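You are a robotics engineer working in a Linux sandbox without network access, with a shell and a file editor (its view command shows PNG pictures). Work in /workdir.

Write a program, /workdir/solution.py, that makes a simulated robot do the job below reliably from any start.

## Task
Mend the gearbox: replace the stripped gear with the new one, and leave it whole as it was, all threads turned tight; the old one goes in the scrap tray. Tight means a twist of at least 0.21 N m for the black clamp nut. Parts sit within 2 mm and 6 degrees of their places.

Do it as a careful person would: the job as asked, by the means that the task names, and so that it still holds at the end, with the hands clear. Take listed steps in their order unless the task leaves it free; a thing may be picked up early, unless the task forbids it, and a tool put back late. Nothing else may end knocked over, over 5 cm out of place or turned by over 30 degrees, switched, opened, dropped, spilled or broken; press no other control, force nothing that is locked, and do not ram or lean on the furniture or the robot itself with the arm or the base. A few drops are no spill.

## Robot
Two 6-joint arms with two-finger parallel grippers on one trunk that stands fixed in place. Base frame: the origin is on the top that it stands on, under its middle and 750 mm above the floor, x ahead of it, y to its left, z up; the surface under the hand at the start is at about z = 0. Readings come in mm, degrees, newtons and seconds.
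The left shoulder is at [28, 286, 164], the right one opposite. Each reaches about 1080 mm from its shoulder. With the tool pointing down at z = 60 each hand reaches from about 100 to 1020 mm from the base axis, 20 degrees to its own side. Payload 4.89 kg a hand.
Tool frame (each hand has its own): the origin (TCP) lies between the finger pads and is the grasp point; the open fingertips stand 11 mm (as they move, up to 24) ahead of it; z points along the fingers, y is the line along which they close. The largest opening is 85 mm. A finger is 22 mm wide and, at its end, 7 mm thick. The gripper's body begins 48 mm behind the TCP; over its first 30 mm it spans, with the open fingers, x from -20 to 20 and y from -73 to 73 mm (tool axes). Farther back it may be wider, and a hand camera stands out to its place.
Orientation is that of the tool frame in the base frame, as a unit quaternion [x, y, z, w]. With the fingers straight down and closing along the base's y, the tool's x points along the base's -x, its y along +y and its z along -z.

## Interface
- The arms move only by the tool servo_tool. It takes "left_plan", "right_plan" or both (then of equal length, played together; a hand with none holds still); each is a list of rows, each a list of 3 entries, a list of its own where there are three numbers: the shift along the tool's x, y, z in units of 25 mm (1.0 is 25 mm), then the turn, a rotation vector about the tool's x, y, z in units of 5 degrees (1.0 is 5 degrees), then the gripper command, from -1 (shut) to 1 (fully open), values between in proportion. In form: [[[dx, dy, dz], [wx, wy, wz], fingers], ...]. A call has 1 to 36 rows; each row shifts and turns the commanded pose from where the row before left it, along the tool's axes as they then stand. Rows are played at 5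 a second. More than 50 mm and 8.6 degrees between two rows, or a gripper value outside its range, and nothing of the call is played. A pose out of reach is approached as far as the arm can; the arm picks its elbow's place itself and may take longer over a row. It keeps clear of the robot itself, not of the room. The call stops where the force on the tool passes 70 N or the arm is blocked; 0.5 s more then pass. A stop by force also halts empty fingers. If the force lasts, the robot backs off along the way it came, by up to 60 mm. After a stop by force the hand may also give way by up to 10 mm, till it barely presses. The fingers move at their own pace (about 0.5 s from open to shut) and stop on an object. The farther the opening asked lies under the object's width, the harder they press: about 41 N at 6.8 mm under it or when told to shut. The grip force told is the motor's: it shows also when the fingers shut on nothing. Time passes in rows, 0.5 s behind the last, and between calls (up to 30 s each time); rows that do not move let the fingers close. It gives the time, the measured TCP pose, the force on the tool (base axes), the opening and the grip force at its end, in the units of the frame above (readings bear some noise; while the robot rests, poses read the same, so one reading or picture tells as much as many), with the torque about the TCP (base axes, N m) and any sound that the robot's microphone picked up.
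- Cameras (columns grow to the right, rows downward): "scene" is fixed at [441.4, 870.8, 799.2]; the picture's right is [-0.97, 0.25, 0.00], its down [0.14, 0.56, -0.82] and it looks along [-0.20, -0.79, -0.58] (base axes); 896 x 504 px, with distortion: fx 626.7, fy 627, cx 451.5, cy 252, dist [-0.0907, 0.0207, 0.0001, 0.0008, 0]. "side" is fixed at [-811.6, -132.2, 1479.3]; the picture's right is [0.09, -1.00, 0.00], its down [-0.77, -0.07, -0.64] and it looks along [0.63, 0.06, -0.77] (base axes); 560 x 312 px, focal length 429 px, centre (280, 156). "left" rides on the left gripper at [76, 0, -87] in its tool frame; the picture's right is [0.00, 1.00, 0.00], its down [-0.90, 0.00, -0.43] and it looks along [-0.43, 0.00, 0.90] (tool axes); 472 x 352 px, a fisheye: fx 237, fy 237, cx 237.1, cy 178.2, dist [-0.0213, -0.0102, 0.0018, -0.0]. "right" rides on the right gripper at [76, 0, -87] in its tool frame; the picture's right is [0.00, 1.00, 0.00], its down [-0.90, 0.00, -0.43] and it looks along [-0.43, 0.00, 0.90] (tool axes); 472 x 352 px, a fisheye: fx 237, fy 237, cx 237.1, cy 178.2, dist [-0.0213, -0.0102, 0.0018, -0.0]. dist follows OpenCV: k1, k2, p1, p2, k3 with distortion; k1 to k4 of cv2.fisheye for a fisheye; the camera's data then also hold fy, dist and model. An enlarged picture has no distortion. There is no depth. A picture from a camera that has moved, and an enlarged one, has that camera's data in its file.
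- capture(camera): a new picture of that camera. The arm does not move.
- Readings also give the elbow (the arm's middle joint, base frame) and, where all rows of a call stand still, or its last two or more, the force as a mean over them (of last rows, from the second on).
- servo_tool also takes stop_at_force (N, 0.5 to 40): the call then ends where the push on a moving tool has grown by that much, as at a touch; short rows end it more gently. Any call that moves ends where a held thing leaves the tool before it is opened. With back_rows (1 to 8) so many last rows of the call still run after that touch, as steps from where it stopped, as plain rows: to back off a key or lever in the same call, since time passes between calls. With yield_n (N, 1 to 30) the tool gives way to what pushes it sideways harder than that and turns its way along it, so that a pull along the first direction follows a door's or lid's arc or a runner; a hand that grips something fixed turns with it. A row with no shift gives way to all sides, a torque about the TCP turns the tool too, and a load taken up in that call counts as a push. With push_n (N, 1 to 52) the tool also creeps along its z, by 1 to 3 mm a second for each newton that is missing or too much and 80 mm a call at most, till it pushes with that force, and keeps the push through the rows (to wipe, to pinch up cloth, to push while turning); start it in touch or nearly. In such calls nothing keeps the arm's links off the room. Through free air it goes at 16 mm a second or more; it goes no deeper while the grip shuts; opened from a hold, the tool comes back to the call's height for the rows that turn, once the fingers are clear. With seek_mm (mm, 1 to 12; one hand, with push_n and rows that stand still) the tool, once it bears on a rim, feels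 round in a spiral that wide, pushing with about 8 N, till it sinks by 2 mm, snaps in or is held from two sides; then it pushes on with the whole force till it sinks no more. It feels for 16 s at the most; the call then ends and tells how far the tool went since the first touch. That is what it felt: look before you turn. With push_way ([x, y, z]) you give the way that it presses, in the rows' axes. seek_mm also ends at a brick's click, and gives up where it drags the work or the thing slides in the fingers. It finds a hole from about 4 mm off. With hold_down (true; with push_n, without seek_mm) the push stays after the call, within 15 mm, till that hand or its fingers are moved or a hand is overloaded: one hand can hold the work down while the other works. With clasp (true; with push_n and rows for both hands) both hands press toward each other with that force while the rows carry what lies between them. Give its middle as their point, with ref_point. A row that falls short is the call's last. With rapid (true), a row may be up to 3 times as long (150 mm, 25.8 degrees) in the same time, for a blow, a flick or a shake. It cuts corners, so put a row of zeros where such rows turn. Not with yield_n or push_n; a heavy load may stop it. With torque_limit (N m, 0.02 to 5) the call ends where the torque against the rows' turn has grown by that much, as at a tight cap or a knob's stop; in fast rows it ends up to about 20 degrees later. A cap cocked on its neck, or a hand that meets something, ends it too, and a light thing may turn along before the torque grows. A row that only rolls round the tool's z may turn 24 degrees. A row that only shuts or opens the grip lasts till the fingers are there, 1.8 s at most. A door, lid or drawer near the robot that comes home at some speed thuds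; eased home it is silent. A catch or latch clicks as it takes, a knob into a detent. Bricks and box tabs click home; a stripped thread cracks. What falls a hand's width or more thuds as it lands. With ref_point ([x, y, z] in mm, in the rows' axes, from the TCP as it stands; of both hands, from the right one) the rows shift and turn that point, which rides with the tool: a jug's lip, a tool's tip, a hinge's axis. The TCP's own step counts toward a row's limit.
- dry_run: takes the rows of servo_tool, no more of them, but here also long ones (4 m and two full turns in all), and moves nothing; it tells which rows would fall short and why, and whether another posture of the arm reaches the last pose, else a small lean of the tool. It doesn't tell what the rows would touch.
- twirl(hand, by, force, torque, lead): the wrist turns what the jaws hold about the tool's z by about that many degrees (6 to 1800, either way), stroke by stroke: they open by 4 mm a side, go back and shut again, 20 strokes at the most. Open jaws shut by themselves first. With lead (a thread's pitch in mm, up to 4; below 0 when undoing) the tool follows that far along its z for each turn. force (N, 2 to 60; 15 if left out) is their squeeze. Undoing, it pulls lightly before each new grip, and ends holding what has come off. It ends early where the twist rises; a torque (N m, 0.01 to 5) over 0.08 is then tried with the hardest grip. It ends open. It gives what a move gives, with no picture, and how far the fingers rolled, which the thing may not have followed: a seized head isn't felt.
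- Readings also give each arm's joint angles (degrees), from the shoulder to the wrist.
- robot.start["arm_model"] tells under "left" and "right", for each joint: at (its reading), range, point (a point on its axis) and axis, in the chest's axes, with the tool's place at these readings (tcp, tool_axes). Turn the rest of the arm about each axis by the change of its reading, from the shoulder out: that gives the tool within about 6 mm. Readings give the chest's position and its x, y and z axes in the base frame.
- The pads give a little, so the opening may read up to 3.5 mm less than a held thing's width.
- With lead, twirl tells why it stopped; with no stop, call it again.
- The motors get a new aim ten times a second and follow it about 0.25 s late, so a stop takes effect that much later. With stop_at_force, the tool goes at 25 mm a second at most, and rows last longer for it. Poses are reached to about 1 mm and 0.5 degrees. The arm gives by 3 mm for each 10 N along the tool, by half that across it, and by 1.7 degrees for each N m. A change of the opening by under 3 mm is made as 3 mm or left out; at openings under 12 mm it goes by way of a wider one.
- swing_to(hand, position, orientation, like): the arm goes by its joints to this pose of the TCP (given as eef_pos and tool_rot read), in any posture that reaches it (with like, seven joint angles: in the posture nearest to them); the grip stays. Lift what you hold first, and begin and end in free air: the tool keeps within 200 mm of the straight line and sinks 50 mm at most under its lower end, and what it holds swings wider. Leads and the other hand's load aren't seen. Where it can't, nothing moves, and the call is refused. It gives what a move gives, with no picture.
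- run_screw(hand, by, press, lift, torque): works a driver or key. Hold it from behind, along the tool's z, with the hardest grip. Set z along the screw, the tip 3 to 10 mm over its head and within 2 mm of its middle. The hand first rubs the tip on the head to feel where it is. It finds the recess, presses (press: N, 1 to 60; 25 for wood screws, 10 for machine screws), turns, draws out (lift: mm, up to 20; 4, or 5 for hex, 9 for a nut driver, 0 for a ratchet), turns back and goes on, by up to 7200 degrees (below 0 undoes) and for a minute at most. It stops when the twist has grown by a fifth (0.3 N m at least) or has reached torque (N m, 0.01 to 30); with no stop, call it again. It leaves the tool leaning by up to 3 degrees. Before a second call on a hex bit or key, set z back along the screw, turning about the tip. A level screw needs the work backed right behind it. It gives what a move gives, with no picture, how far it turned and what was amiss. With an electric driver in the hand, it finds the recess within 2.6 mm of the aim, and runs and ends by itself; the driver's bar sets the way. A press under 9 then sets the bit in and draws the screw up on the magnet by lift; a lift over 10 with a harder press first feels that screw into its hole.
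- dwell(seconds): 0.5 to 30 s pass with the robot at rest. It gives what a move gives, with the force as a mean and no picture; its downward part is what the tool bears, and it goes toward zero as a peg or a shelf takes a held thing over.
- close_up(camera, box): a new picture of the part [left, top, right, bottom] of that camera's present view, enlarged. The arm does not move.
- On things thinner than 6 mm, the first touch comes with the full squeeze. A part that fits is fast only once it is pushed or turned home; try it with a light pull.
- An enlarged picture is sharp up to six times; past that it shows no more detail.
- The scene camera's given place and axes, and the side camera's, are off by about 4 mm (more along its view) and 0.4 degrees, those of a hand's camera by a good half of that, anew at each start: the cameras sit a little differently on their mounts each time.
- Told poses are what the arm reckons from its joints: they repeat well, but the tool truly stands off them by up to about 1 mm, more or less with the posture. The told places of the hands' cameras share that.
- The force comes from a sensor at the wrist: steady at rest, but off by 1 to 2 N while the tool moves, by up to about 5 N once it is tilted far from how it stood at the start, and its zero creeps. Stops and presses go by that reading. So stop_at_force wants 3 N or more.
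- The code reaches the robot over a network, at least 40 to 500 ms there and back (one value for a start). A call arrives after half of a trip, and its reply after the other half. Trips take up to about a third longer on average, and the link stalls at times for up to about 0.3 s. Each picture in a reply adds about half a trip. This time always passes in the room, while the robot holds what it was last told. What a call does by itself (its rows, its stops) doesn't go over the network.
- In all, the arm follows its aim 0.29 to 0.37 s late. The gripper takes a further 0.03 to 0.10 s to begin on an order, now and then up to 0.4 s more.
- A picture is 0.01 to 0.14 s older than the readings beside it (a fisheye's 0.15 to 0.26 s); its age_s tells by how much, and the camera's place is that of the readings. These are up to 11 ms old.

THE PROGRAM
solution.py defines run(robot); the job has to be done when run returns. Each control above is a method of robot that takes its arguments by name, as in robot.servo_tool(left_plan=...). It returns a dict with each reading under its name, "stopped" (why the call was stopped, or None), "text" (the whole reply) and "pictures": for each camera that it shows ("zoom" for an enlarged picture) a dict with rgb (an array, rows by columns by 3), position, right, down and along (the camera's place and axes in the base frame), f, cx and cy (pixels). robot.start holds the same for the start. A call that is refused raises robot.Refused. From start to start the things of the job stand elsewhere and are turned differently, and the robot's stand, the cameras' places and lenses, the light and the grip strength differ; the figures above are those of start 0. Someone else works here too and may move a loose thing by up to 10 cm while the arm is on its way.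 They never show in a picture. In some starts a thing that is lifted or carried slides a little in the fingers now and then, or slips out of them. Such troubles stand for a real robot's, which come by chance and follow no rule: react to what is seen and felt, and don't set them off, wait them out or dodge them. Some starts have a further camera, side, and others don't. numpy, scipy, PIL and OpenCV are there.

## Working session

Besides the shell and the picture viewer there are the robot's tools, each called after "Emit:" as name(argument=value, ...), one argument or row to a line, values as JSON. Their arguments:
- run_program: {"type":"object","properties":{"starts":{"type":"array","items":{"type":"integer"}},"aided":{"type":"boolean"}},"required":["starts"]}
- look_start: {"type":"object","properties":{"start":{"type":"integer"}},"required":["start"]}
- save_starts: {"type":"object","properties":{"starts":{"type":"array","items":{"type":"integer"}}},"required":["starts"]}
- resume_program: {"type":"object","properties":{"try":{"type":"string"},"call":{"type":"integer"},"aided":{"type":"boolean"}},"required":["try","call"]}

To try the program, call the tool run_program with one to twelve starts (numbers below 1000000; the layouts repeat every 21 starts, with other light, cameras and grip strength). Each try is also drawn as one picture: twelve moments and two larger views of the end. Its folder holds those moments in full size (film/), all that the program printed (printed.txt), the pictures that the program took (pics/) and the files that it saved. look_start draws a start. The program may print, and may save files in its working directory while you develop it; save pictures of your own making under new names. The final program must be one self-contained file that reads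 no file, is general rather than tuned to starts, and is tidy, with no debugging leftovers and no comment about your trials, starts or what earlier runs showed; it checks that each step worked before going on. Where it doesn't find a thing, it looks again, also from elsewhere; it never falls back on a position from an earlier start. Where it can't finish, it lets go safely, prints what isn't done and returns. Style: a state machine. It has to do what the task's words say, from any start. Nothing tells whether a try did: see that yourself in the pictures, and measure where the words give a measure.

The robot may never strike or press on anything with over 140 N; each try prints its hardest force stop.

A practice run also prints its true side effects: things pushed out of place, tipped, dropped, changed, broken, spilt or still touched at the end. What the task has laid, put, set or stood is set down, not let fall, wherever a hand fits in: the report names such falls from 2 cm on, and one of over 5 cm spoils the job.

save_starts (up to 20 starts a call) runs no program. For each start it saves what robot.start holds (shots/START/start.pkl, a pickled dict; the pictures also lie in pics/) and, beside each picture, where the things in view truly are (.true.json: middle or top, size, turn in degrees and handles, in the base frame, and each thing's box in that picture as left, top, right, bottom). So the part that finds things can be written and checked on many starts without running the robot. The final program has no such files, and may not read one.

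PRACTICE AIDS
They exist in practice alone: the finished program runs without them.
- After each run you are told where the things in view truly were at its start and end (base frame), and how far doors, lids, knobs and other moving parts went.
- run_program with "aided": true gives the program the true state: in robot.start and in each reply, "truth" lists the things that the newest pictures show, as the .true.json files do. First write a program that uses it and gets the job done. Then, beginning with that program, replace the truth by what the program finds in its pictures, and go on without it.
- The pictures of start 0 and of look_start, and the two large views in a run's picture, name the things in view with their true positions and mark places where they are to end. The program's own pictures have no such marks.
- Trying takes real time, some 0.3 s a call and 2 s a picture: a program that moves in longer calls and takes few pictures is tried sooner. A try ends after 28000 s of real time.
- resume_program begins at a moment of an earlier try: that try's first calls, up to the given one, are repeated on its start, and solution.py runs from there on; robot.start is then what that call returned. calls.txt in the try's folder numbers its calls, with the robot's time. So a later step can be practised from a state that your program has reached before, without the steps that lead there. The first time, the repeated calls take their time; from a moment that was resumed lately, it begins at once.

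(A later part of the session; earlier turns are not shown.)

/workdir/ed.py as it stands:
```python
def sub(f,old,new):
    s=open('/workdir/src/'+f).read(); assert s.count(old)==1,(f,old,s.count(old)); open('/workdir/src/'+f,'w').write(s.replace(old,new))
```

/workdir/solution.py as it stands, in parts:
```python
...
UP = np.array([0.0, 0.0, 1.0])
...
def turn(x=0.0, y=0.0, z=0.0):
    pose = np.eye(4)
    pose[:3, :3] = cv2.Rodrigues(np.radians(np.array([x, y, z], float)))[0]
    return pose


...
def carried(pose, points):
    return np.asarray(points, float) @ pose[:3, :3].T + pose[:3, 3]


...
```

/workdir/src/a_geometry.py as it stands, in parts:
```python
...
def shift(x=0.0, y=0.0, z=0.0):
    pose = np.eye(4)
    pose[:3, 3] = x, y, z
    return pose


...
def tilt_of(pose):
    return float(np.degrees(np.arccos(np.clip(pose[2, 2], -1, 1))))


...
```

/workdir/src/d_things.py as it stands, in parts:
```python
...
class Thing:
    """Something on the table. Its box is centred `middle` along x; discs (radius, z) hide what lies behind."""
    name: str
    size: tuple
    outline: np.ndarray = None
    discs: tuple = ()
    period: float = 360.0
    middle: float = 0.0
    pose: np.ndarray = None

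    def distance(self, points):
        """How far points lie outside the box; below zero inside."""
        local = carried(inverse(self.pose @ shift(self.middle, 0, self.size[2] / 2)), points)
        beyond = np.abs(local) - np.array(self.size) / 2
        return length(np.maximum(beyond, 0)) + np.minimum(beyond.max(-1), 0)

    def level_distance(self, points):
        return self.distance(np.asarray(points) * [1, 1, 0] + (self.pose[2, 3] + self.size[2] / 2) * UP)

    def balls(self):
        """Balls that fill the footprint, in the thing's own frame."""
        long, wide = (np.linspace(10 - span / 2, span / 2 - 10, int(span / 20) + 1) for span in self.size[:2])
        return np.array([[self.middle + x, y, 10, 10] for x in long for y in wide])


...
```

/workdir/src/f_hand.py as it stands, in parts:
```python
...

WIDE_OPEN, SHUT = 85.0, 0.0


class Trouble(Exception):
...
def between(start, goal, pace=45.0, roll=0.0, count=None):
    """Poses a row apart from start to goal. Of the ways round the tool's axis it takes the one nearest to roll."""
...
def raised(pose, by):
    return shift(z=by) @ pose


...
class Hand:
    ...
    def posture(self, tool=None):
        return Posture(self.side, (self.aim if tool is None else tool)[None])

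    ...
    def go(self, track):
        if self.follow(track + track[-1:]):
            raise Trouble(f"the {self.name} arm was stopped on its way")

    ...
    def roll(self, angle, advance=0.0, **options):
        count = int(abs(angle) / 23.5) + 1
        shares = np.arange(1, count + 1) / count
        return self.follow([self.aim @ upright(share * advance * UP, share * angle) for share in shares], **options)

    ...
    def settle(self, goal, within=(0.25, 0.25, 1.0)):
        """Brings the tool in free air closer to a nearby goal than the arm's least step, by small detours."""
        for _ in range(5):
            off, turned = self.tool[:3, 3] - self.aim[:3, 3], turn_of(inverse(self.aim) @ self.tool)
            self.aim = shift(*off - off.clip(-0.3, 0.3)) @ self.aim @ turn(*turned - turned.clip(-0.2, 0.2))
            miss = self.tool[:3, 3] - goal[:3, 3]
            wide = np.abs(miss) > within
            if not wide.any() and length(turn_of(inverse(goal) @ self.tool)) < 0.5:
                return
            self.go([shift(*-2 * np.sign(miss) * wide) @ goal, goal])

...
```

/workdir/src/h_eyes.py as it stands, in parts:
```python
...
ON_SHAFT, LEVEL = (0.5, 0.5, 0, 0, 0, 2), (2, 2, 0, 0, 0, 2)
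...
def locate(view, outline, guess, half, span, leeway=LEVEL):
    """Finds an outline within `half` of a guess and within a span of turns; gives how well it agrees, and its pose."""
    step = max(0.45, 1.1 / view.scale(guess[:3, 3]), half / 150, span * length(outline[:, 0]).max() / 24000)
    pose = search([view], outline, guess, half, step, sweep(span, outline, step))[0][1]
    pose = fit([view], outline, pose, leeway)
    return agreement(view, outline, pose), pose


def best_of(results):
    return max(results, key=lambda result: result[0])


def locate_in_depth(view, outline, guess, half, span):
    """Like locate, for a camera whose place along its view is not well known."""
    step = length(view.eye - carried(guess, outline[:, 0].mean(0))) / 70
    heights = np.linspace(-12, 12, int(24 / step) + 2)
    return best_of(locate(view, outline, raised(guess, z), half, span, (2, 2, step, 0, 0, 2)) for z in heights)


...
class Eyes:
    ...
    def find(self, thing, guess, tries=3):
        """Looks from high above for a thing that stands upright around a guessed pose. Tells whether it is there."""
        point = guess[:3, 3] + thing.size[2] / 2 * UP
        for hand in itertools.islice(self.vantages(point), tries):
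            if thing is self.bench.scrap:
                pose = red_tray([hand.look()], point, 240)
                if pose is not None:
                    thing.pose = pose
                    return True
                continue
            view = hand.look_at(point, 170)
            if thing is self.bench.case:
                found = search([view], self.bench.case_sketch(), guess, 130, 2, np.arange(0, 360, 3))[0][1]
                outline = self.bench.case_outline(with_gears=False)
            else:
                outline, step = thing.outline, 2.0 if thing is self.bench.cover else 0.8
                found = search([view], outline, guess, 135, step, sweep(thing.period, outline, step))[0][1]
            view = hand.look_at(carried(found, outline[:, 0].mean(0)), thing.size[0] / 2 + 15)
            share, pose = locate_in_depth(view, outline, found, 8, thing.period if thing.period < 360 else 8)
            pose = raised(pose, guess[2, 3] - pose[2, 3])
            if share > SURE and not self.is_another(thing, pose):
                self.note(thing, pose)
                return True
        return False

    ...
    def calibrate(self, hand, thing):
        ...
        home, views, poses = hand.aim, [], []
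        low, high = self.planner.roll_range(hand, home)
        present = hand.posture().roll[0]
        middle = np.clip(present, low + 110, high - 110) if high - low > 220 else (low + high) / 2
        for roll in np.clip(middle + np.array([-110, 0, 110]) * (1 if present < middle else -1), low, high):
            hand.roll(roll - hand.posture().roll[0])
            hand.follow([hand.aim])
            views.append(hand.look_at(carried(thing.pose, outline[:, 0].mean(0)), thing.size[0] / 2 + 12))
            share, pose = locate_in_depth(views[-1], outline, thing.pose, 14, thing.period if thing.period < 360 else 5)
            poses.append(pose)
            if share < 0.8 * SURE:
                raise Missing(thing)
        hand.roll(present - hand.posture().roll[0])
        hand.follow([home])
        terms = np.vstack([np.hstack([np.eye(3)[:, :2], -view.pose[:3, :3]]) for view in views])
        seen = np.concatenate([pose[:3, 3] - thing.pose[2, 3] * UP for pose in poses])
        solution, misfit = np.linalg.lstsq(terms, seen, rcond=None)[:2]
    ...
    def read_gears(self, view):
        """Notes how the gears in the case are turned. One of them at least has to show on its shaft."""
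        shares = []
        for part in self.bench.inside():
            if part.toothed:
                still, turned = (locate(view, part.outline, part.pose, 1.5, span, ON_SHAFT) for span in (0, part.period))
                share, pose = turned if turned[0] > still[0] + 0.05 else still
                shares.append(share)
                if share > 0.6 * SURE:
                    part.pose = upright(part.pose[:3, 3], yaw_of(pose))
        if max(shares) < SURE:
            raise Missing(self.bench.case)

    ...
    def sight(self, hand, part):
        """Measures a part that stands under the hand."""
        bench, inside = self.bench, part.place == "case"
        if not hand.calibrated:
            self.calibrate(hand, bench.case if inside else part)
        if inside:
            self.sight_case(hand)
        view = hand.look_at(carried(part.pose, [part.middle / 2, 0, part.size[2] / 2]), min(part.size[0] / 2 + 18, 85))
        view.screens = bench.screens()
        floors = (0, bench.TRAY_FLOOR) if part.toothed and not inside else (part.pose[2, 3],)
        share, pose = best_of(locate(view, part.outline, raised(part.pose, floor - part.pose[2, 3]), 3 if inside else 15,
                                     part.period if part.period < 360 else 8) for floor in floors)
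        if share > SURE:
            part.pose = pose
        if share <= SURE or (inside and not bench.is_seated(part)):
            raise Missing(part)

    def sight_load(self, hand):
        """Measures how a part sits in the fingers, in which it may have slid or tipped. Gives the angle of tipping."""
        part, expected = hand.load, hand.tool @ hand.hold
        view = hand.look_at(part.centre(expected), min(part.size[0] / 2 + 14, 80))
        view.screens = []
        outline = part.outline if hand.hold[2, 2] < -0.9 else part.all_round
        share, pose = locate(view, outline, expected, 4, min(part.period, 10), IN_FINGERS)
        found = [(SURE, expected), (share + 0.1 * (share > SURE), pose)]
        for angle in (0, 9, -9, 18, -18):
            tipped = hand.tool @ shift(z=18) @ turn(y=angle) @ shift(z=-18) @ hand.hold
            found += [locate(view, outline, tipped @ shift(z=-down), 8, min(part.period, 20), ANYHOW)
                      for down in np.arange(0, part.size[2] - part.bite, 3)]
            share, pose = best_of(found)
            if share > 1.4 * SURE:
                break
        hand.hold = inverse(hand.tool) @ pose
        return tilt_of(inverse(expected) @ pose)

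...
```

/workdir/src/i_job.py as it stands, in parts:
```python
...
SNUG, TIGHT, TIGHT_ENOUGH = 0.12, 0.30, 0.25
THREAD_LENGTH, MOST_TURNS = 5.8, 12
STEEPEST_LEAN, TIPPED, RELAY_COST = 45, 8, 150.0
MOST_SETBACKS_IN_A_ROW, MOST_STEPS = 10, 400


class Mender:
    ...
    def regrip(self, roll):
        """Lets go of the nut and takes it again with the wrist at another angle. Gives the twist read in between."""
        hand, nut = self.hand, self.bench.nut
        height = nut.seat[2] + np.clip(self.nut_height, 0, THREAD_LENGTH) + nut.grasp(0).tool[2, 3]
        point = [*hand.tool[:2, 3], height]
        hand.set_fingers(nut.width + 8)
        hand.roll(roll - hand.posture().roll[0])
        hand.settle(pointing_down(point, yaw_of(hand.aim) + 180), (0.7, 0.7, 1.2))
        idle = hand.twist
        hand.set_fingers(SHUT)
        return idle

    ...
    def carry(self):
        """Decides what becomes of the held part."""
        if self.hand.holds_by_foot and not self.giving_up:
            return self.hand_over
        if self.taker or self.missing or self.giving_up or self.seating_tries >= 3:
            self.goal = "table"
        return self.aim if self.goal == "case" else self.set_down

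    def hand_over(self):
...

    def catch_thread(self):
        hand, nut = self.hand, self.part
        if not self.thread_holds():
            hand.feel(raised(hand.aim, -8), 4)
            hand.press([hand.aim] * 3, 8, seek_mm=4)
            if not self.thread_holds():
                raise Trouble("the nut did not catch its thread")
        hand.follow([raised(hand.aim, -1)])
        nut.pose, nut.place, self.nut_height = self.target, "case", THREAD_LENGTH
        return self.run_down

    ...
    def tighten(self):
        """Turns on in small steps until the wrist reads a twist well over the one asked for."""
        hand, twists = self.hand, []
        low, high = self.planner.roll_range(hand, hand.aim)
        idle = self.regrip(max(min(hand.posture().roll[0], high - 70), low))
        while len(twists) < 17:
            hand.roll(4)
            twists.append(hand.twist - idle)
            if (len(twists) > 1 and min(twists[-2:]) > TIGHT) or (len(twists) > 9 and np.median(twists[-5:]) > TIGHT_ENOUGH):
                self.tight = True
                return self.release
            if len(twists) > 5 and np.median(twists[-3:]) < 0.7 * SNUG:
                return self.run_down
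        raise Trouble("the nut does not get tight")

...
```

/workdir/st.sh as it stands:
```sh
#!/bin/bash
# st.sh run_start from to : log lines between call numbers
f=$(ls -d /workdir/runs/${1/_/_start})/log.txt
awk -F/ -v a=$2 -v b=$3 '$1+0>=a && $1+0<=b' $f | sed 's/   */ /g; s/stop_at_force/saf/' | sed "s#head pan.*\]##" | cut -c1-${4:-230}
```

```bash
cd /workdir && cat runs/028_start236/printed.txt; grep "sightings cover\|sort_in cover\|INJECT\|inject" runs/028_start236/log.txt | sed 's/   */ /g' | cut -c1-330 | head -20; ./st.sh 028_247 440 470 140 | tail -22
```

```text
set_down: the cover slipped out of the fingers
approach: the cover cannot be taken as it lies
approach: the cover cannot be taken as it lies
approach: the cover cannot be taken as it lies
approach: the cover cannot be taken as it lies
search: the left arm found no free way
approach: the cover cannot be taken as it lies
approach: the cover cannot be taken as it lies
approach: the cover cannot be taken as it lies
approach: the cover cannot be taken as it lies
Not done: the stripped gear is not in the scrap tray; the new gear is not in its place; the cover is not in its place; the clamp nut is not in its place; the clamp nut has not been tightened.
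117/256 INJECTED SLIDE 5.7 0.0
134/291 sightings cover v25 | 0.64 (303.7 30.8 15.1) y-105.5 t173.9 err (-1.6 0.4 -2.4) y-0 truetilt 172 | 0.40 (179.2 -69.1 65.8) y-107.8 t2.2 err (-124.3 -99.5 65.7) y-3 truetilt 172
147/343 sightings cover v28 | 0.70 (304.2 30.6 13.9) y-105.5 t173.6 err (-1.2 0.3 -3.5) y-1 truetilt 172
147/343 sort_in cover askew (304.2 30.6 13.9) y-105.5 t173.6 err (-1.2 0.3 -3.5) y-1 truetilt 172
165/404 sightings cover v31 | 0.71 (303.7 30.4 14.9) y-105.6 t174.0 err (-1.5 0.0 -2.7) y-1 truetilt 172 | 0.44 (182.1 -69.9 68.5) y-107.7 t3.2 err (-121.7 -100.4 69.0) y-3 truetilt 172
178/456 sightings cover v34 | 0.64 (304.3 30.6 13.2) y-104.8 t172.2 err (-1.5 0.2 -4.9) y0 truetilt 172
178/456 sort_in cover askew (304.3 30.6 13.2) y-104.8 t172.2 err (-1.5 0.2 -4.9) y0 truetilt 172
192/508 sightings cover v37 | 0.68 (304.3 30.4 14.8) y-105.5 t172.5 err (-1.2 0.2 -2.5) y-0 truetilt 172 | 0.41 (182.6 -69.6 69.6) y-107.5 t2.8 err (-121.1 -100.0 69.6) y-3 truetilt 172
205/560 sightings cover v40 | 0.64 (304.5 30.6 13.3) y-105.4 t173.7 err (-0.8 0.3 -3.9) y-0 truetilt 172
205/560 sort_in cover askew (304.5 30.6 13.3) y-105.4 t173.7 err (-0.8 0.3 -3.9) y-0 truetilt 172
221/620 sightings cover v43 | 0.68 (304.3 30.5 14.6) y-105.6 t172.1 err (-1.2 0.1 -3.2) y-1 truetilt 172 | 0.20 (314.9 57.7 45.9) y-104.6 t162.7 err (11.4 25.4 24.6) y0 truetilt 172
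236/677 sightings cover v46 | 0.65 (303.8 30.4 13.8) y-105.4 t173.4 err (-1.6 0.1 -3.5) y-0 truetilt 172
236/677 sort_in cover askew (303.8 30.4 13.8) y-105.4 t173.4 err (-1.6 0.1 -3.5) y-0 truetilt 172
261/750 sightings cover v51 | 0.66 (304.3 30.8 13.8) y-106.0 t172.9 err (-0.8 0.5 -3.6) y-1 truetilt 172 | 0.42 (183.2 -68.7 70.6) y-106.8 t2.8 err (-120.8 -98.8 69.9) y-2 truetilt 172
276/805 sightings cover v54 | 0.63 (304.2 30.6 14.0) y-106.0 t172.9 err (-1.0 0.2 -3.4) y-1 truetilt 172
276/805 sort_in cover askew (304.2 30.6 14.0) y-106.0 t172.9 err (-1.0 0.2 -3.4) y-1 truetilt 172
290/851 sightings cover v57 | 0.72 (304.9 30.1 15.3) y-105.4 t172.0 err (-0.7 -0.2 -2.1) y-0 truetilt 172 | 0.24 (327.3 -6.3 66.0) y69.0 t164.9 err (1.5 -95.6 46.8) y174 truetilt 172
305/907 sightings cover v60 | 0.66 (304.1 30.5 13.9) y-105.7 t173.7 err (-1.1 0.1 -3.4) y-1 truetilt 172
305/907 sort_in cover askew (304.1 30.5 13.9) y-105.7 t173.7 err (-1.1 0.1 -3.4) y-1 truetilt 172
321/956 sightings cover v63 | 0.26 (214.2 174.0 21.7) y91.2 t159.9 err (-99.9 80.0 14.7) y-164 truetilt 172 | 0.25 (346.8 301.4 20.7) y1.2 t159.5 err (2.0 236.9 4.7) y106 truetilt 172
449/906 r 1 (190.0 68.9 118.9) q108 F (-0.6 0.4 0.4) T0.19 op 29.5 40.7
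450/907 r 1 (190.0 68.9 118.9) q112 F (-0.8 -0.2 0.1) T0.28 op 29.2 40.9
451/908 r 1 (190.0 69.0 118.9) q116 F (-0.1 -0.5 0.5) T0.31 op 29.5 40.6
451/908 STATE release clamp nut case right cpu314
452/909 r 1 (190.0 69.1 118.8) q117 F (-0.4 -0.4 0.1) T-0.03 op 41.0 0.0
453/910 r 3 (189.7 68.5 152.1) q117 F (-0.8 -0.1 -0.6) T-0.03 op 41.0 0.0
454/911 r 1 (189.7 68.6 152.0) q117 F (-0.9 -0.2 -0.8) T-0.03 op 85.0 0.1
455/911 loc v82 n693 share 0.52 (195.5 53.3 0.0) y-68.4 t0.0 d (-0.3 -0.3 0.0) 0.2
455/911 loc v82 n96 share 0.75 (175.0 105.3 54.2) y-68.4 t0.0 d (0.1 -0.0 0.0) -0.1
455/911 loc v82 n96 share 0.75 (175.0 105.3 54.2) y-68.4 t0.0 d (0.1 -0.0 0.0) -0.1
455/911 loc v82 n354 share 0.73 (189.5 68.5 54.3) y111.7 t0.0 d (-0.1 0.3 0.0) -0.0
455/911 loc v82 n354 share 0.73 (189.5 68.5 54.3) y111.7 t0.0 d (-0.1 0.3 0.0) -0.0
455/911 loc v82 n375 share 0.67 (207.3 23.5 65.0) y21.9 t0.0 d (-0.1 0.0 0.0) -0.0
455/911 loc v82 n375 share 0.67 (207.3 23.5 65.0) y21.9 t0.0 d (-0.1 0.0 0.0) -0.0
455/911 sight_case None (195.5 53.4 0.0) y-68.5 t0.0 err (-0.5 -0.6 -7.0) y-0 truetilt 0
456/911 loc v83 n153 share 0.60 (189.6 68.1 80.0) y21.5 t0.0 d (0.0 -0.2 0.0) 0.0
456/911 sight clamp nut None (189.6 68.1 80.0) y21.5 t0.0 err (-0.4 0.1 0.0) y-0 truetilt 0
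456/911 STATE withdraw clamp nut case right cpu315
458/914 l 4 (380.5 287.7 648.7) q-1 F (-0.1 0.1 -0.2) T0.02 op 85.0 0.0
460/918 r 19 (481.9 -394.0 650.6) q0 F (-0.6 0.1 -0.3) T-0.03 op 85.0 0.2
460/918 PRINT The gearbox is mended.
460/918 END
```

```bash
cd /workdir
cat src/b_view.py src/e_arm.py; cat inject.py x8.py; awk 'length>120{print FILENAME": "FNR": "length}' src/*.py
```

```text
# ---------------------------------------------------------------------------------------------- pictures

def fingertip(opening):
    """How far the fingertips stand ahead of the TCP at this opening."""
    return float(np.interp(opening, [0, 28, 36, 50, 68, 85], [24.0, 23.7, 22.8, 20.7, 16.8, 11.0]))


class View:
    """A hand camera's picture, with the poses of the camera and of its hand."""

    def __init__(self, data, mount_error, tool, opening):
        self.data = data
        self.rgb = data["rgb"]
        self.told = shift(*data["position"])
        axes = np.column_stack([data["right"], data["down"], data["along"]])
        self.told[:3, :3] = Rotation.from_matrix(axes).as_matrix()
        self.pose = self.told @ mount_error
        self.tool, self.opening = tool, opening
        self.screens, self.edge_maps = [], {}
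        self.tone = cv2.GaussianBlur(np.log(self.rgb.astype(np.float32) + 25), (0, 0), 0.8)

    @property
    def eye(self):
        return self.pose[:3, 3]

    def pixels(self, local):
        """Where points, given in the camera's frame, lie in the picture."""
        flat, depth = local[..., :2], local[..., 2:]
        if self.data.get("model") == "fisheye":
            off_axis = np.maximum(length(flat), 1e-9)[..., None]
            angle = np.minimum(np.arctan2(off_axis, depth), 1.5)
            flat = flat / off_axis * angle * np.polyval([*self.data["dist"][::-1], 1], angle ** 2)
        else:
            flat = flat / np.maximum(depth, 1.0)
        focal = [self.data["f"], self.data.get("fy", self.data["f"])]
        return flat * focal + [self.data["cx"] - 0.5, self.data["cy"] - 0.5]

    def project(self, points):
        return self.pixels(carried(inverse(self.pose), points))

    def scale(self, point):
        """Pixels to the millimetre at this point."""
        return self.data["f"] / length(np.asarray(point) - self.eye)

    def sees(self, points):
        """Which points lie in the picture, hidden neither by the gripper nor by a disc listed in screens."""
        local = carried(inverse(self.pose), points)
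        spot = self.pixels(local)
        seen = ((spot > 3) & (spot < np.array(self.rgb.shape[1::-1]) - 4)).all(-1)
        seen &= local[..., 2] > 0.53 * length(local)
        to_tool = inverse(self.tool)
        tip = fingertip(self.opening)
        for x, reach, thickness in ((11, tip + 1, 11), (0, tip + 1, 11), (-11, tip + 1, 11), (8, tip - 22, 30),
                                    (-8, tip - 22, 30), (18, tip - 38, 50), (-18, tip - 38, 50)):
            before, hit = self._crossing(to_tool, points, 0, x)
            side = np.abs(hit[..., 1]) - self.opening / 2
            finger = (side > -1) & (side < thickness) & (hit[..., 2] < reach)
            seen &= ~(before & (finger | (hit[..., 2] < -42)))
        for pose, radius in self.screens:
            before, hit = self._crossing(inverse(pose), points, 2, 0)
            seen &= ~(before & (length(hit) < radius))
        return seen

    def _crossing(self, to_frame, points, axis, level):
        """Where the rays to points cross a coordinate plane of a frame, and whether they do so on their way."""
        eye = carried(to_frame, self.eye)
        ray = carried(to_frame, points) - eye
        share = (level - eye[axis]) / np.where(np.abs(ray[..., axis]) < 1e-6, 1e-6, ray[..., axis])
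        return (share > 0) & (share < 0.997), eye + ray * share[..., None]

    def sample(self, image, points):
        spot = self.project(points).astype(np.float32)
        return cv2.remap(image, spot[..., 0], spot[..., 1], cv2.INTER_LINEAR, borderMode=cv2.BORDER_REPLICATE)


def screened(views, screens):
    views = [copy.copy(view) for view in views]
    for view in views:
        view.screens = screens
    return views


def grid(centre, half, step):
    """A level grid of points that reaches half (one length, or one each for x and y) from its centre."""
    counts = np.round(np.broadcast_to(half, 2) / step)
    x, y = np.meshgrid(*(np.arange(-count, count + 1) * step for count in counts), indexing="ij")
    return np.dstack([x, y, np.zeros_like(x)]) + centre


# ---------------------------------------------------------------------------------------------- the arm's shape
# Bodies are sets of balls: arrays whose last axis holds x, y, z and the radius.

UPPER_ARM, FOREARM, WRIST, ROLL_LIMIT = 425.0, 392.0, 242.0, 170.0


def pointing_down(point, yaw=0.0, lean=0.0):
    """A tool pose whose camera looks along yaw; a lean tips the fingers toward the camera's side."""
    return upright(point, yaw) @ turn(y=180 + lean)


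def shoulder_of(side):
    return np.array([60.0, 420.0 * side, 164.0])


def rod(start, end, radius, count):
    centres = np.linspace(start, end, count, axis=-2)
    return np.concatenate([centres, np.full_like(centres[..., :1], radius)], -1)


def riding(tools, balls):
    """Balls that are fixed in the tool frame, at each of several tool poses."""
    centres = np.einsum("nij,kj->nki", tools[:, :3, :3], balls[:, :3]) + tools[:, None, :3, 3]
    return np.dstack([centres, np.broadcast_to(balls[:, 3], centres.shape[:2])])


def gap(a, b):
    squares = ((a[..., :, None, :3] - b[..., None, :, :3]) ** 2).sum(-1)
    return (np.sqrt(squares) - a[..., :, None, 3] - b[..., None, :, 3]).min((-2, -1))


MAST = np.vstack([rod([0, 0, 0], [0, 0, 30], 45, 2), rod([-70, 0, 90], [25, 0, 90], 30, 5),
                  rod([0, 0, 100], [-148, 0, 700], 22, 30)])
GRIPPER = np.vstack([rod([0, 0, -140], [0, 0, -90], 43, 3), rod([55, 0, -99], [80, 0, -99], 19, 2),
                     rod([0, -50, -62], [0, 50, -62], 21, 5)])


class Posture:
    """Where an arm's links are at each of several tool poses."""

    def __init__(self, side, tools):
        shoulder, axis = shoulder_of(side), tools[:, :3, 2]
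        wrist = tools[:, :3, 3] - WRIST * axis
        away = wrist - shoulder
        radius = length(away[:, :2])
        self.swing = np.degrees(np.arctan2(away[:, 1], away[:, 0]) + side * np.arcsin(134 / np.maximum(radius, 134)))
        out = heading(self.swing)
        inward = side * np.cross(out, UP)
        link = unit((axis * out).sum(1)[:, None] * UP - axis[:, 2:] * out)
        bend = wrist - 100 * link
        ahead, above = ((bend - shoulder) * out).sum(1), (bend - shoulder)[:, 2]
        span = np.hypot(ahead, above)
        cosine = (UPPER_ARM ** 2 + span ** 2 - FOREARM ** 2) / (2 * UPPER_ARM * span)
        slope = (np.arctan2(ahead, above) - np.arccos(np.clip(cosine, -1, 1)))[:, None]
        elbow = shoulder + UPPER_ARM * (np.sin(slope) * out + np.cos(slope) * UP)
        self.roll = np.degrees(np.arctan2((link * tools[:, :3, 1]).sum(1), -(link * tools[:, :3, 0]).sum(1)))
        self.slack = np.min([UPPER_ARM + FOREARM - 8 - span, radius - 165, 5 * (ROLL_LIMIT - np.abs(self.roll)),
                             300 * (0.92 - np.abs((axis * inward).sum(1)))], 0)
        base = np.broadcast_to(shoulder, out.shape)
        self.root = np.hstack([rod(base - 110 * UP, base, 72, 3),
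                               rod(base + 138 * inward, elbow + 148 * inward, 81, 12)])
        self.middle = np.hstack([rod(elbow + 7 * inward, elbow + 70 * inward, 70, 2),
                                 rod(elbow + 7 * inward, bend - 127 * inward, 55, 10),
                                 rod(bend - 140 * inward, bend - 20 * inward, 50, 4)])
        self.end = np.hstack([rod(bend - 25 * link, bend + 100 * link, 46, 4),
                              rod(wrist - 20 * axis, wrist + 100 * axis, 44, 4), riding(tools, GRIPPER)])
        self.whole = np.hstack([self.root, self.middle, self.end])



# fault injection: open the fingers for a moment after a carried distance
_INJ={'at':None,'gone':0.0}
_follow=Hand.follow
def _follow2(h,track,**k):
    if not h.load or h.spread!=SHUT or _INJ['at'] is None or _T['state'] in('unscrew','tighten','run_down','take') or 'push_n' in k: return _follow(h,track,**k)
    d=_INJ['gone']+np.cumsum([length(b[:3,3]-a[:3,3]) for a,b in zip([h.aim,*track],track)])
    if d[-1]<_INJ['at']:
        _INJ['gone']=d[-1]; return _follow(h,track,**k)
    i=int(np.argmax(d>=_INJ['at'])); _INJ['at']=None
    if i>30: _follow(h,track[:i-20],**k); track=track[i-20:]; i=20
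    i=max(i-1,0); tr=(track+track[-1:]*3)[:i+3]; rows=h.rows(tr)
    for r in list(rows.values())[0][i:]: r[2]=(h.opening+7)/42.5-1
    o=h.robot.servo_tool(**rows,**k); h.read(o); h.aim=h.tool
    log('INJECTED DROP',h.load.name,_ps(tr[i+1]@h.hold))
    return _follow(h,[h.aim])
Hand.follow=_follow2

def _take(m):
    if not hasattr(m,'rng'):
        m.rng=np.random.default_rng(int(m.robot.start['pictures']['left']['rgb'].sum())); m.nl=0
        p=m.rng.permutation(9); m.drops={int(p[0]):m.rng.uniform(55,110),int(p[1]):m.rng.uniform(55,220)}; m.slides=set(p[2:5].tolist())-{0}; log('DROPS',m.drops,m.slides)
    _INJ['slide']=m.nl in m.slides and not (m.part is m.bench.nut and m.part.place=='case')
def _lift(m):
    _INJ['at']=m.drops.get(m.nl); _INJ['gone']=0; m.nl+=1
_wrap(Mender,'lift',before=_lift); _wrap(Mender,'take',before=_take)
_grip=Hand.grip
def _grip2(h,part,width):
    if not _INJ.pop('slide',0) or part.place=='askew': return _grip(h,part,width)
    rng=_T['m'].rng; old=h.tool; d=rng.uniform(3,part.size[2]-part.bite-3.5); a=rng.uniform(-1,1)*min(d*3,15)*(rng.random()<0.5)
    h.move(raised(h.aim,d)@shift(z=18)@turn(y=a)@shift(z=-18)); ok=_grip(h,part,width); log('INJECTED SLIDE %.1f %.1f'%(d,a))
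    if ok: h.hold=inverse(old)@part.pose; h.hold[1,3]=0
    return ok
Hand.grip=_grip2
src/h_eyes.py: 237: 121
src/h_eyes.py: 267: 121
src/i_job.py: 460: 125
```

```bash
cd /workdir && cat src/c_edges.py; grep -h "sight_load" runs/02[2478]*/log.txt | awk '{print $3}' | sort -n | awk '{a[NR]=$1} END{print NR, a[int(NR*.5)], a[int(NR*.9)], a[int(NR*.95)], a[int(NR*.99)], a[NR]}'
```

```text
# ---------------------------------------------------------------------------------------------- outlines
# An outline is an array of edge points, each given by three vectors: its place, the way in which the edge runs,
# and the side from which it shows. A side longer than one stands for a flank, which shows only in a grazing view.

BACKLASH, ADDENDUM, DEDENDUM = 0.11, 1.74, 2.48


def edges(points, tangents, sides=UP):
    return np.stack(np.broadcast_arrays(points, tangents, sides), 1)


def from_beside(outline):
    return edges(outline[:, 0], outline[:, 1], np.cross(outline[:, 1], UP))


def from_beneath(outline):
    return edges(outline[:, 0], outline[:, 1], -UP)


def placed(pose, outline):
    return outline @ pose[:3, :3].T + np.outer([1, 0, 0], pose[:3, 3])


def circle(radius, z, x=0.0):
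    outward = heading(np.linspace(0, 360, int(24 + 2.5 * radius), endpoint=False))
    return edges(outward * radius + [x, 0, z], np.cross(UP, outward))


def flanks(radius, low, high):
    """The lines along which a cylinder's wall may stand out against the background."""
    outward, heights = heading(np.arange(0, 360, 12)), np.arange(low, high + 0.1)
    return np.vstack([edges(radius * outward + z * UP, UP, 5 * outward) for z in heights])


def teeth(count, z, phase=0.0):
    """The face of an involute gear of module 2, whose pitch radius equals its count; a tooth points along phase."""
    def involute(radius):
        pressure = np.arccos(np.minimum(1, count * np.cos(np.radians(20)) / radius))
        return np.tan(pressure) - pressure

    def flank(radius, side):
        half = (np.pi / 2 - BACKLASH) / count + involute(count) - involute(radius)
        return radius * heading(side * np.degrees(half))

    points = [(count + ADDENDUM) * heading(0), (count - DEDENDUM) * heading(180 / count)]
    tangents = [heading(90), heading(90 + 180 / count)]
    for radius, side in itertools.product(count + np.array([-1.6, -0.3, 0.9]), (1, -1)):
        points.append(flank(radius, side))
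        tangents.append(side * unit(points[-1] - flank(radius + 0.05, side)))
    tooth = edges(points, tangents)
    return np.vstack([placed(upright(z * UP, phase + 360 * k / count), tooth) for k in range(count)])


def rectangle(long, wide, z, x=0.0, corner=12.0, spacing=3.0):
    """The straight sides of a rectangle with round corners."""
    sides = []
    for angle, reach, span in ((0, long, wide), (90, wide, long), (180, long, wide), (270, wide, long)):
        along = np.arange(corner - span / 2, span / 2 - corner + 0.1, spacing)
        sides.append(placed(upright([x, 0, 0], angle), edges([[reach / 2, y, z] for y in along], heading(90))))
    return np.vstack(sides)


def nudge(step):
    return shift(*step[:3]) @ turn(*step[3:])


def facing(eye, outline):
    points, tangents, sides = outline.transpose(1, 0, 2)
    squareness = (np.cross(tangents, unit(np.cross(eye - points, tangents))) * sides).sum(1)
    return (squareness > 0.05) & (squareness < 1.1)


def visible(view, outline, pose):
    there = placed(pose, outline)
    return outline[view.sees(there[:, 0]) & facing(view.eye, there)]


def edge_frames(view, outline):
    """Where an outline's points lie in a picture, and the directions across its edge there."""
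    spots = view.project(outline[:, 0])
    along = unit(view.project(outline[:, 0] + 0.2 * outline[:, 1]) - spots)
    return spots, along[:, ::-1] * [1, -1]


def find_edges(view, spots, across, reach):
    """For each spot the offset in pixels of the likeliest edge within reach, and that edge's strength."""
    steps = np.arange(-np.ceil(reach) - 1.5, np.ceil(reach) + 1.6, 0.5)
    line = (spots[:, None] + steps[None, :, None] * across[:, None]).astype(np.float32)
    profile = sum(cv2.remap(view.tone, *np.moveaxis(line + np.float32(k * across[:, None, ::-1] * [1, -1]), -1, 0),
                            cv2.INTER_CUBIC, borderMode=cv2.BORDER_REPLICATE) for k in (-1, 0, 1)) / 3
    slope = length(profile[:, 2:] - profile[:, :-2])
    before, here, after, steps = slope[:, :-2], slope[:, 1:-1], slope[:, 2:], steps[2:-2]
    merit = np.sqrt(here) * ((here >= before) & (here > after)) * np.exp(-(steps / reach) ** 2)
    pick = np.arange(len(spots)), merit.argmax(1)
    bend = np.minimum(before[pick] - 2 * here[pick] + after[pick], -1e-6)
    offset = steps[pick[1]] + np.clip(0.25 * (before[pick] - after[pick]) / bend, -0.25, 0.25)
    return offset, here[pick] * (merit[pick] > 0)


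def match(view, outline, pose, reach):
    """Pairs the visible points of a part's outline with edges: gives points, edge spots, directions, weights."""
    outline = visible(view, outline, pose)
    if len(outline) < 6:
        return None
    spots, across = edge_frames(view, placed(pose, outline))
    scale = view.scale(carried(pose, outline[:, 0].mean(0)))
    offset, strength = find_edges(view, spots, across, max(2.0, reach * scale))
    weight = strength ** 2 / (strength ** 2 + 0.035 ** 2)
    return outline[:, 0], spots + across * offset[:, None], across, weight, scale


def fit(views, outline, pose, leeway, reaches=(1.5, 0.8, 0.5, 0.4), mount_leeway=None):
    """Moves a pose until the outline lies on the views' edges.

    leeway tells how far each of the pose's six values may be off, in its own frame. With mount_leeway the
    error of the camera's mount is fitted too, and given as well.
    """
    spread = np.array([*leeway, *(mount_leeway or [0] * 6)], float)
    free = np.flatnonzero(spread)
    step = np.zeros(12)
    cameras = [view.pose for view in views]

    def misses(step, pairs):
        part, mount = pose @ nudge(step[:6]), nudge(step[6:])
        return np.concatenate([((view.pixels(carried(inverse(camera @ mount) @ part, points)) - found) * across).sum(1)
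                               for view, camera, (points, found, across, _, _) in pairs])

    for reach in reaches:
        pairs = [(view, camera, match(view, outline, pose @ nudge(step[:6]), reach))
                 for view, camera in zip(views, cameras)]
        pairs = [pair for pair in pairs if pair[2]]
        if not pairs:
            break
        trust = np.concatenate([pair[2][3] for pair in pairs])
        slack = np.concatenate([np.full(len(pair[2][3]), max(0.5, 0.35 * reach * pair[2][4])) for pair in pairs])
        miss = misses(step, pairs)
        slopes = np.column_stack([(misses(step + 0.01 * np.eye(12)[k], pairs) - miss) / 0.01 for k in free])
        change = np.zeros(len(free))
        for _ in range(6):
            weighted = slopes.T * trust / (slack ** 2 + (miss + slopes @ change) ** 2) / 3
            change = -np.linalg.solve(weighted @ slopes + np.diag(spread[free] ** -2),
                                      weighted @ miss + step[free] / spread[free] ** 2)
        step[free] += change
        for view, camera in zip(views, cameras):
            view.pose = camera @ nudge(step[6:])
    fitted = pose @ nudge(step[:6])
    return (fitted, nudge(step[6:])) if mount_leeway else fitted


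def edge_map(tone, blur, faint):
    """A picture's edges as complex numbers: the size tells how clear, the angle twice the way they run."""
    tone = cv2.GaussianBlur(tone, (0, 0), blur)
    slope = (cv2.Sobel(tone, -1, 0, 1) - 1j * cv2.Sobel(tone, -1, 1, 0)) / 8
    strongest = cv2.dilate((np.abs(slope) ** 2).sum(2), np.ones((3, 3)))
    return (slope ** 2).sum(2) / (strongest + faint ** 2)


def agreements(view, outline, pose, moves):
    """How well an outline lies on a picture's edges after each of several small moves."""
    shown = placed(pose, visible(view, outline, pose))
    if len(shown) < 6:
        return np.zeros(len(moves))
    (spots, across), centre = edge_frames(view, shown), shown[:, 0].mean(0)
    spots = spots[:, None] + view.project(centre + moves) - view.project(centre)
    blur = round(max(0.9, 0.2 * view.scale(centre)), 1)
    if blur not in view.edge_maps:
        view.edge_maps[blur] = edge_map(view.tone, blur, 0.004)
    found = ndimage.map_coordinates(view.edge_maps[blur], spots.T[::-1], order=1)
    wanted = -(across @ [1, 1j]) ** 2
    return (found.conj() @ (wanted - wanted.mean())).real / max(len(shown), min(0.15 * len(outline), 100))


def agreement(view, outline, pose):
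    """About 0 where the thing is not, 0.5 to 0.8 where it is."""
    return float(agreements(view, outline, pose, np.zeros((1, 3)))[0])


def triangulate(views, outline, pose, reach, slack=1.5):
    """Shifts a pose to where the views show the outline. Gives it, and the views moved a little so that they agree."""
    planes = np.array([tipping(UP, pose[:3, 3] - view.eye)[:3, :2].T for view in views])
    steps = grid(0, reach, 0.4)[..., :2].reshape(-1, 2)
    scores = np.array([agreements(view, outline, pose, steps @ plane) for view, plane in zip(views, planes)])
    seen, trust = steps[(scores - 0.005 * length(steps)).argmax(1)], scores.max(1, keepdims=True).clip(0.01)
    common = np.linalg.lstsq((planes * trust[..., None]).reshape(-1, 3), (seen * trust).ravel(), rcond=0.05)[0]
    views = [copy.copy(view) for view in views]
    for view, plane, rest in zip(views, planes, planes @ common - seen):
        view.pose = shift(*unit(rest) * min(length(rest), slack) @ plane) @ view.pose
    return shift(*common) @ pose, views


def edge_field(views, points, step):
    """The views' edges on a plane grid, with angles that count from its first axis to its second."""
    total, count = 0, 0
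    for view in views:
        cell = step * view.scale(points.mean((0, 1)))
        tone = view.sample(cv2.GaussianBlur(view.tone, (0, 0), max(0.3, 0.5 * cell)), points)
        seen = cv2.resize(view.sees(points[::4, ::4]).astype(np.float32), points.shape[1::-1])
        total, count = total - seen * edge_map(tone, 0.7, 0.025).conj(), count + seen
    return total / np.maximum(count, min(len(views), 1.5))


def search(views, outline, guess, half, step, yaws, most=1):
    """Slides and turns an outline in the plane of a guessed pose; gives the best places as (score, pose)."""
    shapes = [placed(turn(z=yaw), outline) for yaw in yaws]
    shapes = [shape[facing(views[0].eye, placed(guess, shape))] for shape in shapes]
    margin = int(length(outline[:, 0, :2]).max() / step) + 2
    points = grid(0, np.add(half, margin * step), step)
    size = [fft.next_fast_len(n) for n in points.shape[:2]]
    layer = 2 * step
    levels = np.unique(np.round(np.vstack(shapes)[:, 0, 2] / layer))
    fields = [fft.fft2(edge_field(views, carried(guess, points + level * layer * UP), step), size) for level in levels]
    inside = np.s_[margin:points.shape[0] - margin, margin:points.shape[1] - margin]
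    best, best_yaw = np.full(points[inside].shape[:2], -1.0), np.zeros(points[inside].shape[:2])
    for yaw, shape in zip(yaws, shapes):
        spectrum = np.zeros(size, np.complex64)
        for level, level_field in zip(levels, fields):
            spots, tangents, _ = shape[np.round(shape[:, 0, 2] / layer) == level, :, :2].transpose(1, 2, 0)
            stamp = np.zeros(size, np.complex64)
            np.add.at(stamp, tuple(np.round(spots / step).astype(int)), (tangents[0] + 1j * tangents[1]) ** 2)
            spectrum += level_field * fft.fft2(stamp).conj()
        score = fft.ifft2(spectrum).real[inside] / max(len(shape), 1)
        best_yaw[score > best] = yaw
        best = np.maximum(best, score)
    return [(best[peak], guess @ upright(points[inside][peak], best_yaw[peak])) for peak in peaks(best, margin, most)]


def peaks(scores, spacing, most):
    """Where the highest local maxima lie."""
    found = np.argwhere(scores == ndimage.maximum_filter(scores, spacing))
    return sorted(map(tuple, found), key=lambda peak: -scores[peak])[:most]


def directions(count, lowest=-1.0):
    """Directions spread evenly from straight up to a lowest upward part."""
    z = np.linspace(1, lowest, count)[:, None]
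    return np.sqrt(1 - z ** 2) * heading(137.508 * np.arange(count)) + z * UP


def rim_clues(view, cells, ways, toothed):
    """For each way and cell, how much a picture suggests a rim there. Teeth show as edges that run all ways."""
    def spread(image, mm):
        return ndimage.gaussian_filter(image, mm * scale)

    scale, spots = view.scale(cells.mean((0, 1, 2))), view.project(cells)
    found = edge_map(view.tone, 0.3 * scale, 0.025 / scale)
    common = spread(found, 1.7)
    clues = spread(np.abs(found), 1.7) - np.abs(common) if toothed else common / (np.abs(common) + 0.2)
    clues = ndimage.map_coordinates(clues - spread(clues, 6), np.moveaxis(spots, -1, 0)[::-1], order=1)
    if toothed:
        return clues
    slopes = np.stack([(view.project(cells + axis) - spots) @ [1, 1j] for axis in np.eye(3)], -1) / scale
    shadows = ((slopes @ way) ** 2 for way in ways)
    return np.array([np.float32((clues.conj() * shadow).real / np.maximum(np.abs(shadow), 0.5)) for shadow in shadows])


def hunt(views, rims, toothed, centre, half, step):
    """Searches a box over the table for a part's round rims at any tilt; gives its likeliest poses."""
    margin = int(length(rims[:, 0]).max() / step) + 1
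    ticks = [middle + step * np.arange(-reach // step - margin, reach // step + margin + 1)
             for middle, reach in zip(centre, half)]
    cells = np.stack(np.meshgrid(*ticks, indexing="ij"), -1)
    ways = directions(1 if toothed else 40, 0.0)
    clues = np.zeros((len(ways), *cells.shape[:3]), np.float32)
    for view in views:
        clues += rim_clues(view, cells, ways, toothed)
    clues[..., ticks[2] < -1.5 * step] = -1
    inside = cells[(slice(margin, -margin),) * 3]
    found = []
    for axes in np.split(directions(120), 6):
        scores = np.zeros((len(axes), *inside.shape[:3]), np.float32)
        for score, axis in zip(scores, axes):
            shape = placed(tipping(UP, axis), rims)
            shown = sum(facing(view.eye - centre, shape) for view in views) > len(views) / 3
            for point, tangent, _ in shape[shown]:
                corner = np.round(point / step).astype(int) + margin
                score += clues[np.abs(ways @ tangent).argmax()][tuple(map(slice, corner, corner + score.shape))]
            score /= np.sqrt(max(shown.sum(), 1))
        found += [shift(*inside[peak]) @ tipping(UP, axes[scores[(..., *peak)].argmax()])
                  for peak in peaks(scores.max(0), 7, 5)]
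    return found


330 True 0.5 0.9 9.6 12.0
```

```bash
cd /workdir && python3 - <<'EOF'
from ed import sub
sub('i_job.py','''        if self.hand.holds_by_foot and not self.giving_up:
            return self.hand_over
        if self.taker or self.missing or self.giving_up or self.seating_tries >= 3:
            self.goal = "table"
''','''        if self.hand.holds_by_foot and not self.giving_up:
            return self.hand_over
        crooked = self.goal == "case" and 180 - tilt_of(self.hand.hold) > 1.5 * self.part.most_lean + 5
        if crooked or self.taker or self.missing or self.giving_up or self.seating_tries >= 3:
            self.goal = "table"
''')
sub('f_hand.py','''            self.go([shift(*-2 * np.sign(miss) * wide) @ goal, goal])''','''            self.go(between(self.aim, shift(*-2 * np.sign(miss) * wide) @ goal) + [goal])''')
sub('i_job.py','''            if (len(twists) > 1 and min(twists[-2:]) > TIGHT) or (len(twists) > 9 and np.median(twists[-5:]) > TIGHT_ENOUGH):
                self.tight = True
''','''            levelled_off = len(twists) > 9 and np.median(twists[-5:]) > TIGHT_ENOUGH
            if levelled_off or (len(twists) > 1 and min(twists[-2:]) > TIGHT):
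                self.tight = True
''')
sub('h_eyes.py','''                still, turned = (locate(view, part.outline, part.pose, 1.5, span, ON_SHAFT) for span in (0, part.period))
''','''                still = locate(view, part.outline, part.pose, 1.5, 0, ON_SHAFT)
                turned = locate(view, part.outline, part.pose, 1.5, part.period, ON_SHAFT)
''')
sub('h_eyes.py','''        share, pose = best_of(locate(view, part.outline, raised(part.pose, floor - part.pose[2, 3]), 3 if inside else 15,
                                     part.period if part.period < 360 else 8) for floor in floors)
''','''        guesses = [raised(part.pose, floor - part.pose[2, 3]) for floor in floors]
        share, pose = best_of(locate(view, part.outline, guess, 3 if inside else 15, part.play) for guess in guesses)
''')
sub('h_eyes.py','''locate_in_depth(view, outline, found, 8, thing.period if thing.period < 360 else 8)''','''locate_in_depth(view, outline, found, 8, thing.play)''')
sub('h_eyes.py','''thing.pose, 14, thing.period if thing.period < 360 else 5)''','''thing.pose, 14, thing.play)''')
sub('d_things.py','''    pose: np.ndarray = None

    def distance(self, points):''','''    pose: np.ndarray = None

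    @property
    def play(self):
        """The span of turns to be searched once the pose is roughly known."""
        return self.period if self.period < 360 else 8.0

    def distance(self, points):''')
EOF
grep -h "sight_load" runs/02[78]*/log.txt | grep -v "True\|False" | awk '{print $3, $NF}' | sort -n | tail -25 | tr '\n' ';'; echo; grep -n "clamp nut" runs/02[478]*/log.txt | grep "STATE aim" | wc -l; cat mockall.sh; cat build.sh
```

```text
0.6 0;0.6 0;0.7 0;0.7 0;0.7 0;0.8 0;0.8 90;0.9 180;1.2 2;1.3 3;1.5 2;1.6 1;1.9 2;1.9 4;2.0 3;2.4 2;6.9 8;7.5 9;8.1 8;9.0 8;9.6 9;9.9 11;10.3 11;10.4 11;12.0 13;
29
#!/bin/bash
cd /workdir; export OMP_NUM_THREADS=1 OPENBLAS_NUM_THREADS=1
timeout 570 python3 mock.py 13 12 11 10 17 0 9 1 2 3 > /tmp/m1.txt 2>&1 &
timeout 570 python3 mock.py 4 5 6 7 8 14 15 16 18 19 20 > /tmp/m2.txt 2>&1; wait; cat /tmp/m1.txt /tmp/m2.txt | uniq -c | cut -c6-230
#!/bin/bash
cd /workdir; if [ "$1" = final ]; then cat src/*.py > solution.py; else cat src/*.py debug.py > solution.py; fi; python3 -m py_compile solution.py && wc -l solution.py
```

```bash
cd /workdir && python3 - <<'EOF'
from ed import sub
sub('i_job.py','''        crooked = self.goal == "case" and 180 - tilt_of(self.hand.hold) > 1.5 * self.part.most_lean + 5
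        if crooked or self.taker or''','''        if self.taker or''')
sub('i_job.py','''        point = [*hand.tool[:2, 3], height]
''','''        point = [*carried(hand.tool, PINCH * UP)[:2], height]
''')
sub('i_job.py','''    def catch_thread(self):
        hand, nut = self.hand, self.part
''','''    def catch_thread(self):
        """Sees that the nut has taken its thread. Where it has tipped in the fingers, they take it anew."""
        hand, nut = self.hand, self.part
''')
sub('i_job.py','''THREAD_LENGTH
        return self.run_down
''','''THREAD_LENGTH
        if tilt_of(hand.aim) < 177:
            self.regrip(hand.posture().roll[0])
        return self.run_down
''')
sub('f_hand.py','''WIDE_OPEN, SHUT = 85.0, 0.0
''','''WIDE_OPEN, SHUT = 85.0, 0.0
PINCH = 18.0  # how far ahead of the TCP the pads bear on a held part
''')
sub('h_eyes.py','''shift(z=18) @ turn(y=angle) @ shift(z=-18)''','''shift(z=PINCH) @ turn(y=angle) @ shift(z=-PINCH)''')
EOF
./build.sh final && python3 -m pyflakes solution.py 2>/dev/null | head; awk 'length>120{print FILENAME": "FNR": "length}' solution.py; ./build.sh; OMP_NUM_THREADS=1 timeout 500 python3 mock.py 11 12 2>&1 | tail -5 | cut -c1-200
```

```text
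2041 solution.py
2112 solution.py
11 OK t560 n302 cpu66 -190.0 37 22 148 50 22 cla:l>(190,-20) cov:l>(530,200) out:l>(250,-220) str:l>s new:r>(230,40) new:l15>c out:l>c cov:l>c cla:l>c
12 OK t588 n308 cpu55 -330.0 84 23 84 26 11 cla:r>(270,-40) cov:r15>(210,-100) out:r15>(270,40) str:r>(290,140) str:l45>s new:l30>(290,220) new:r15>c out:r15>c cov:r15>c cla:r>c
```

```bash
cd /workdir && ./build.sh final && rm -rf src_v5 && cp -r src src_v5
```

```text
2041 solution.py
```

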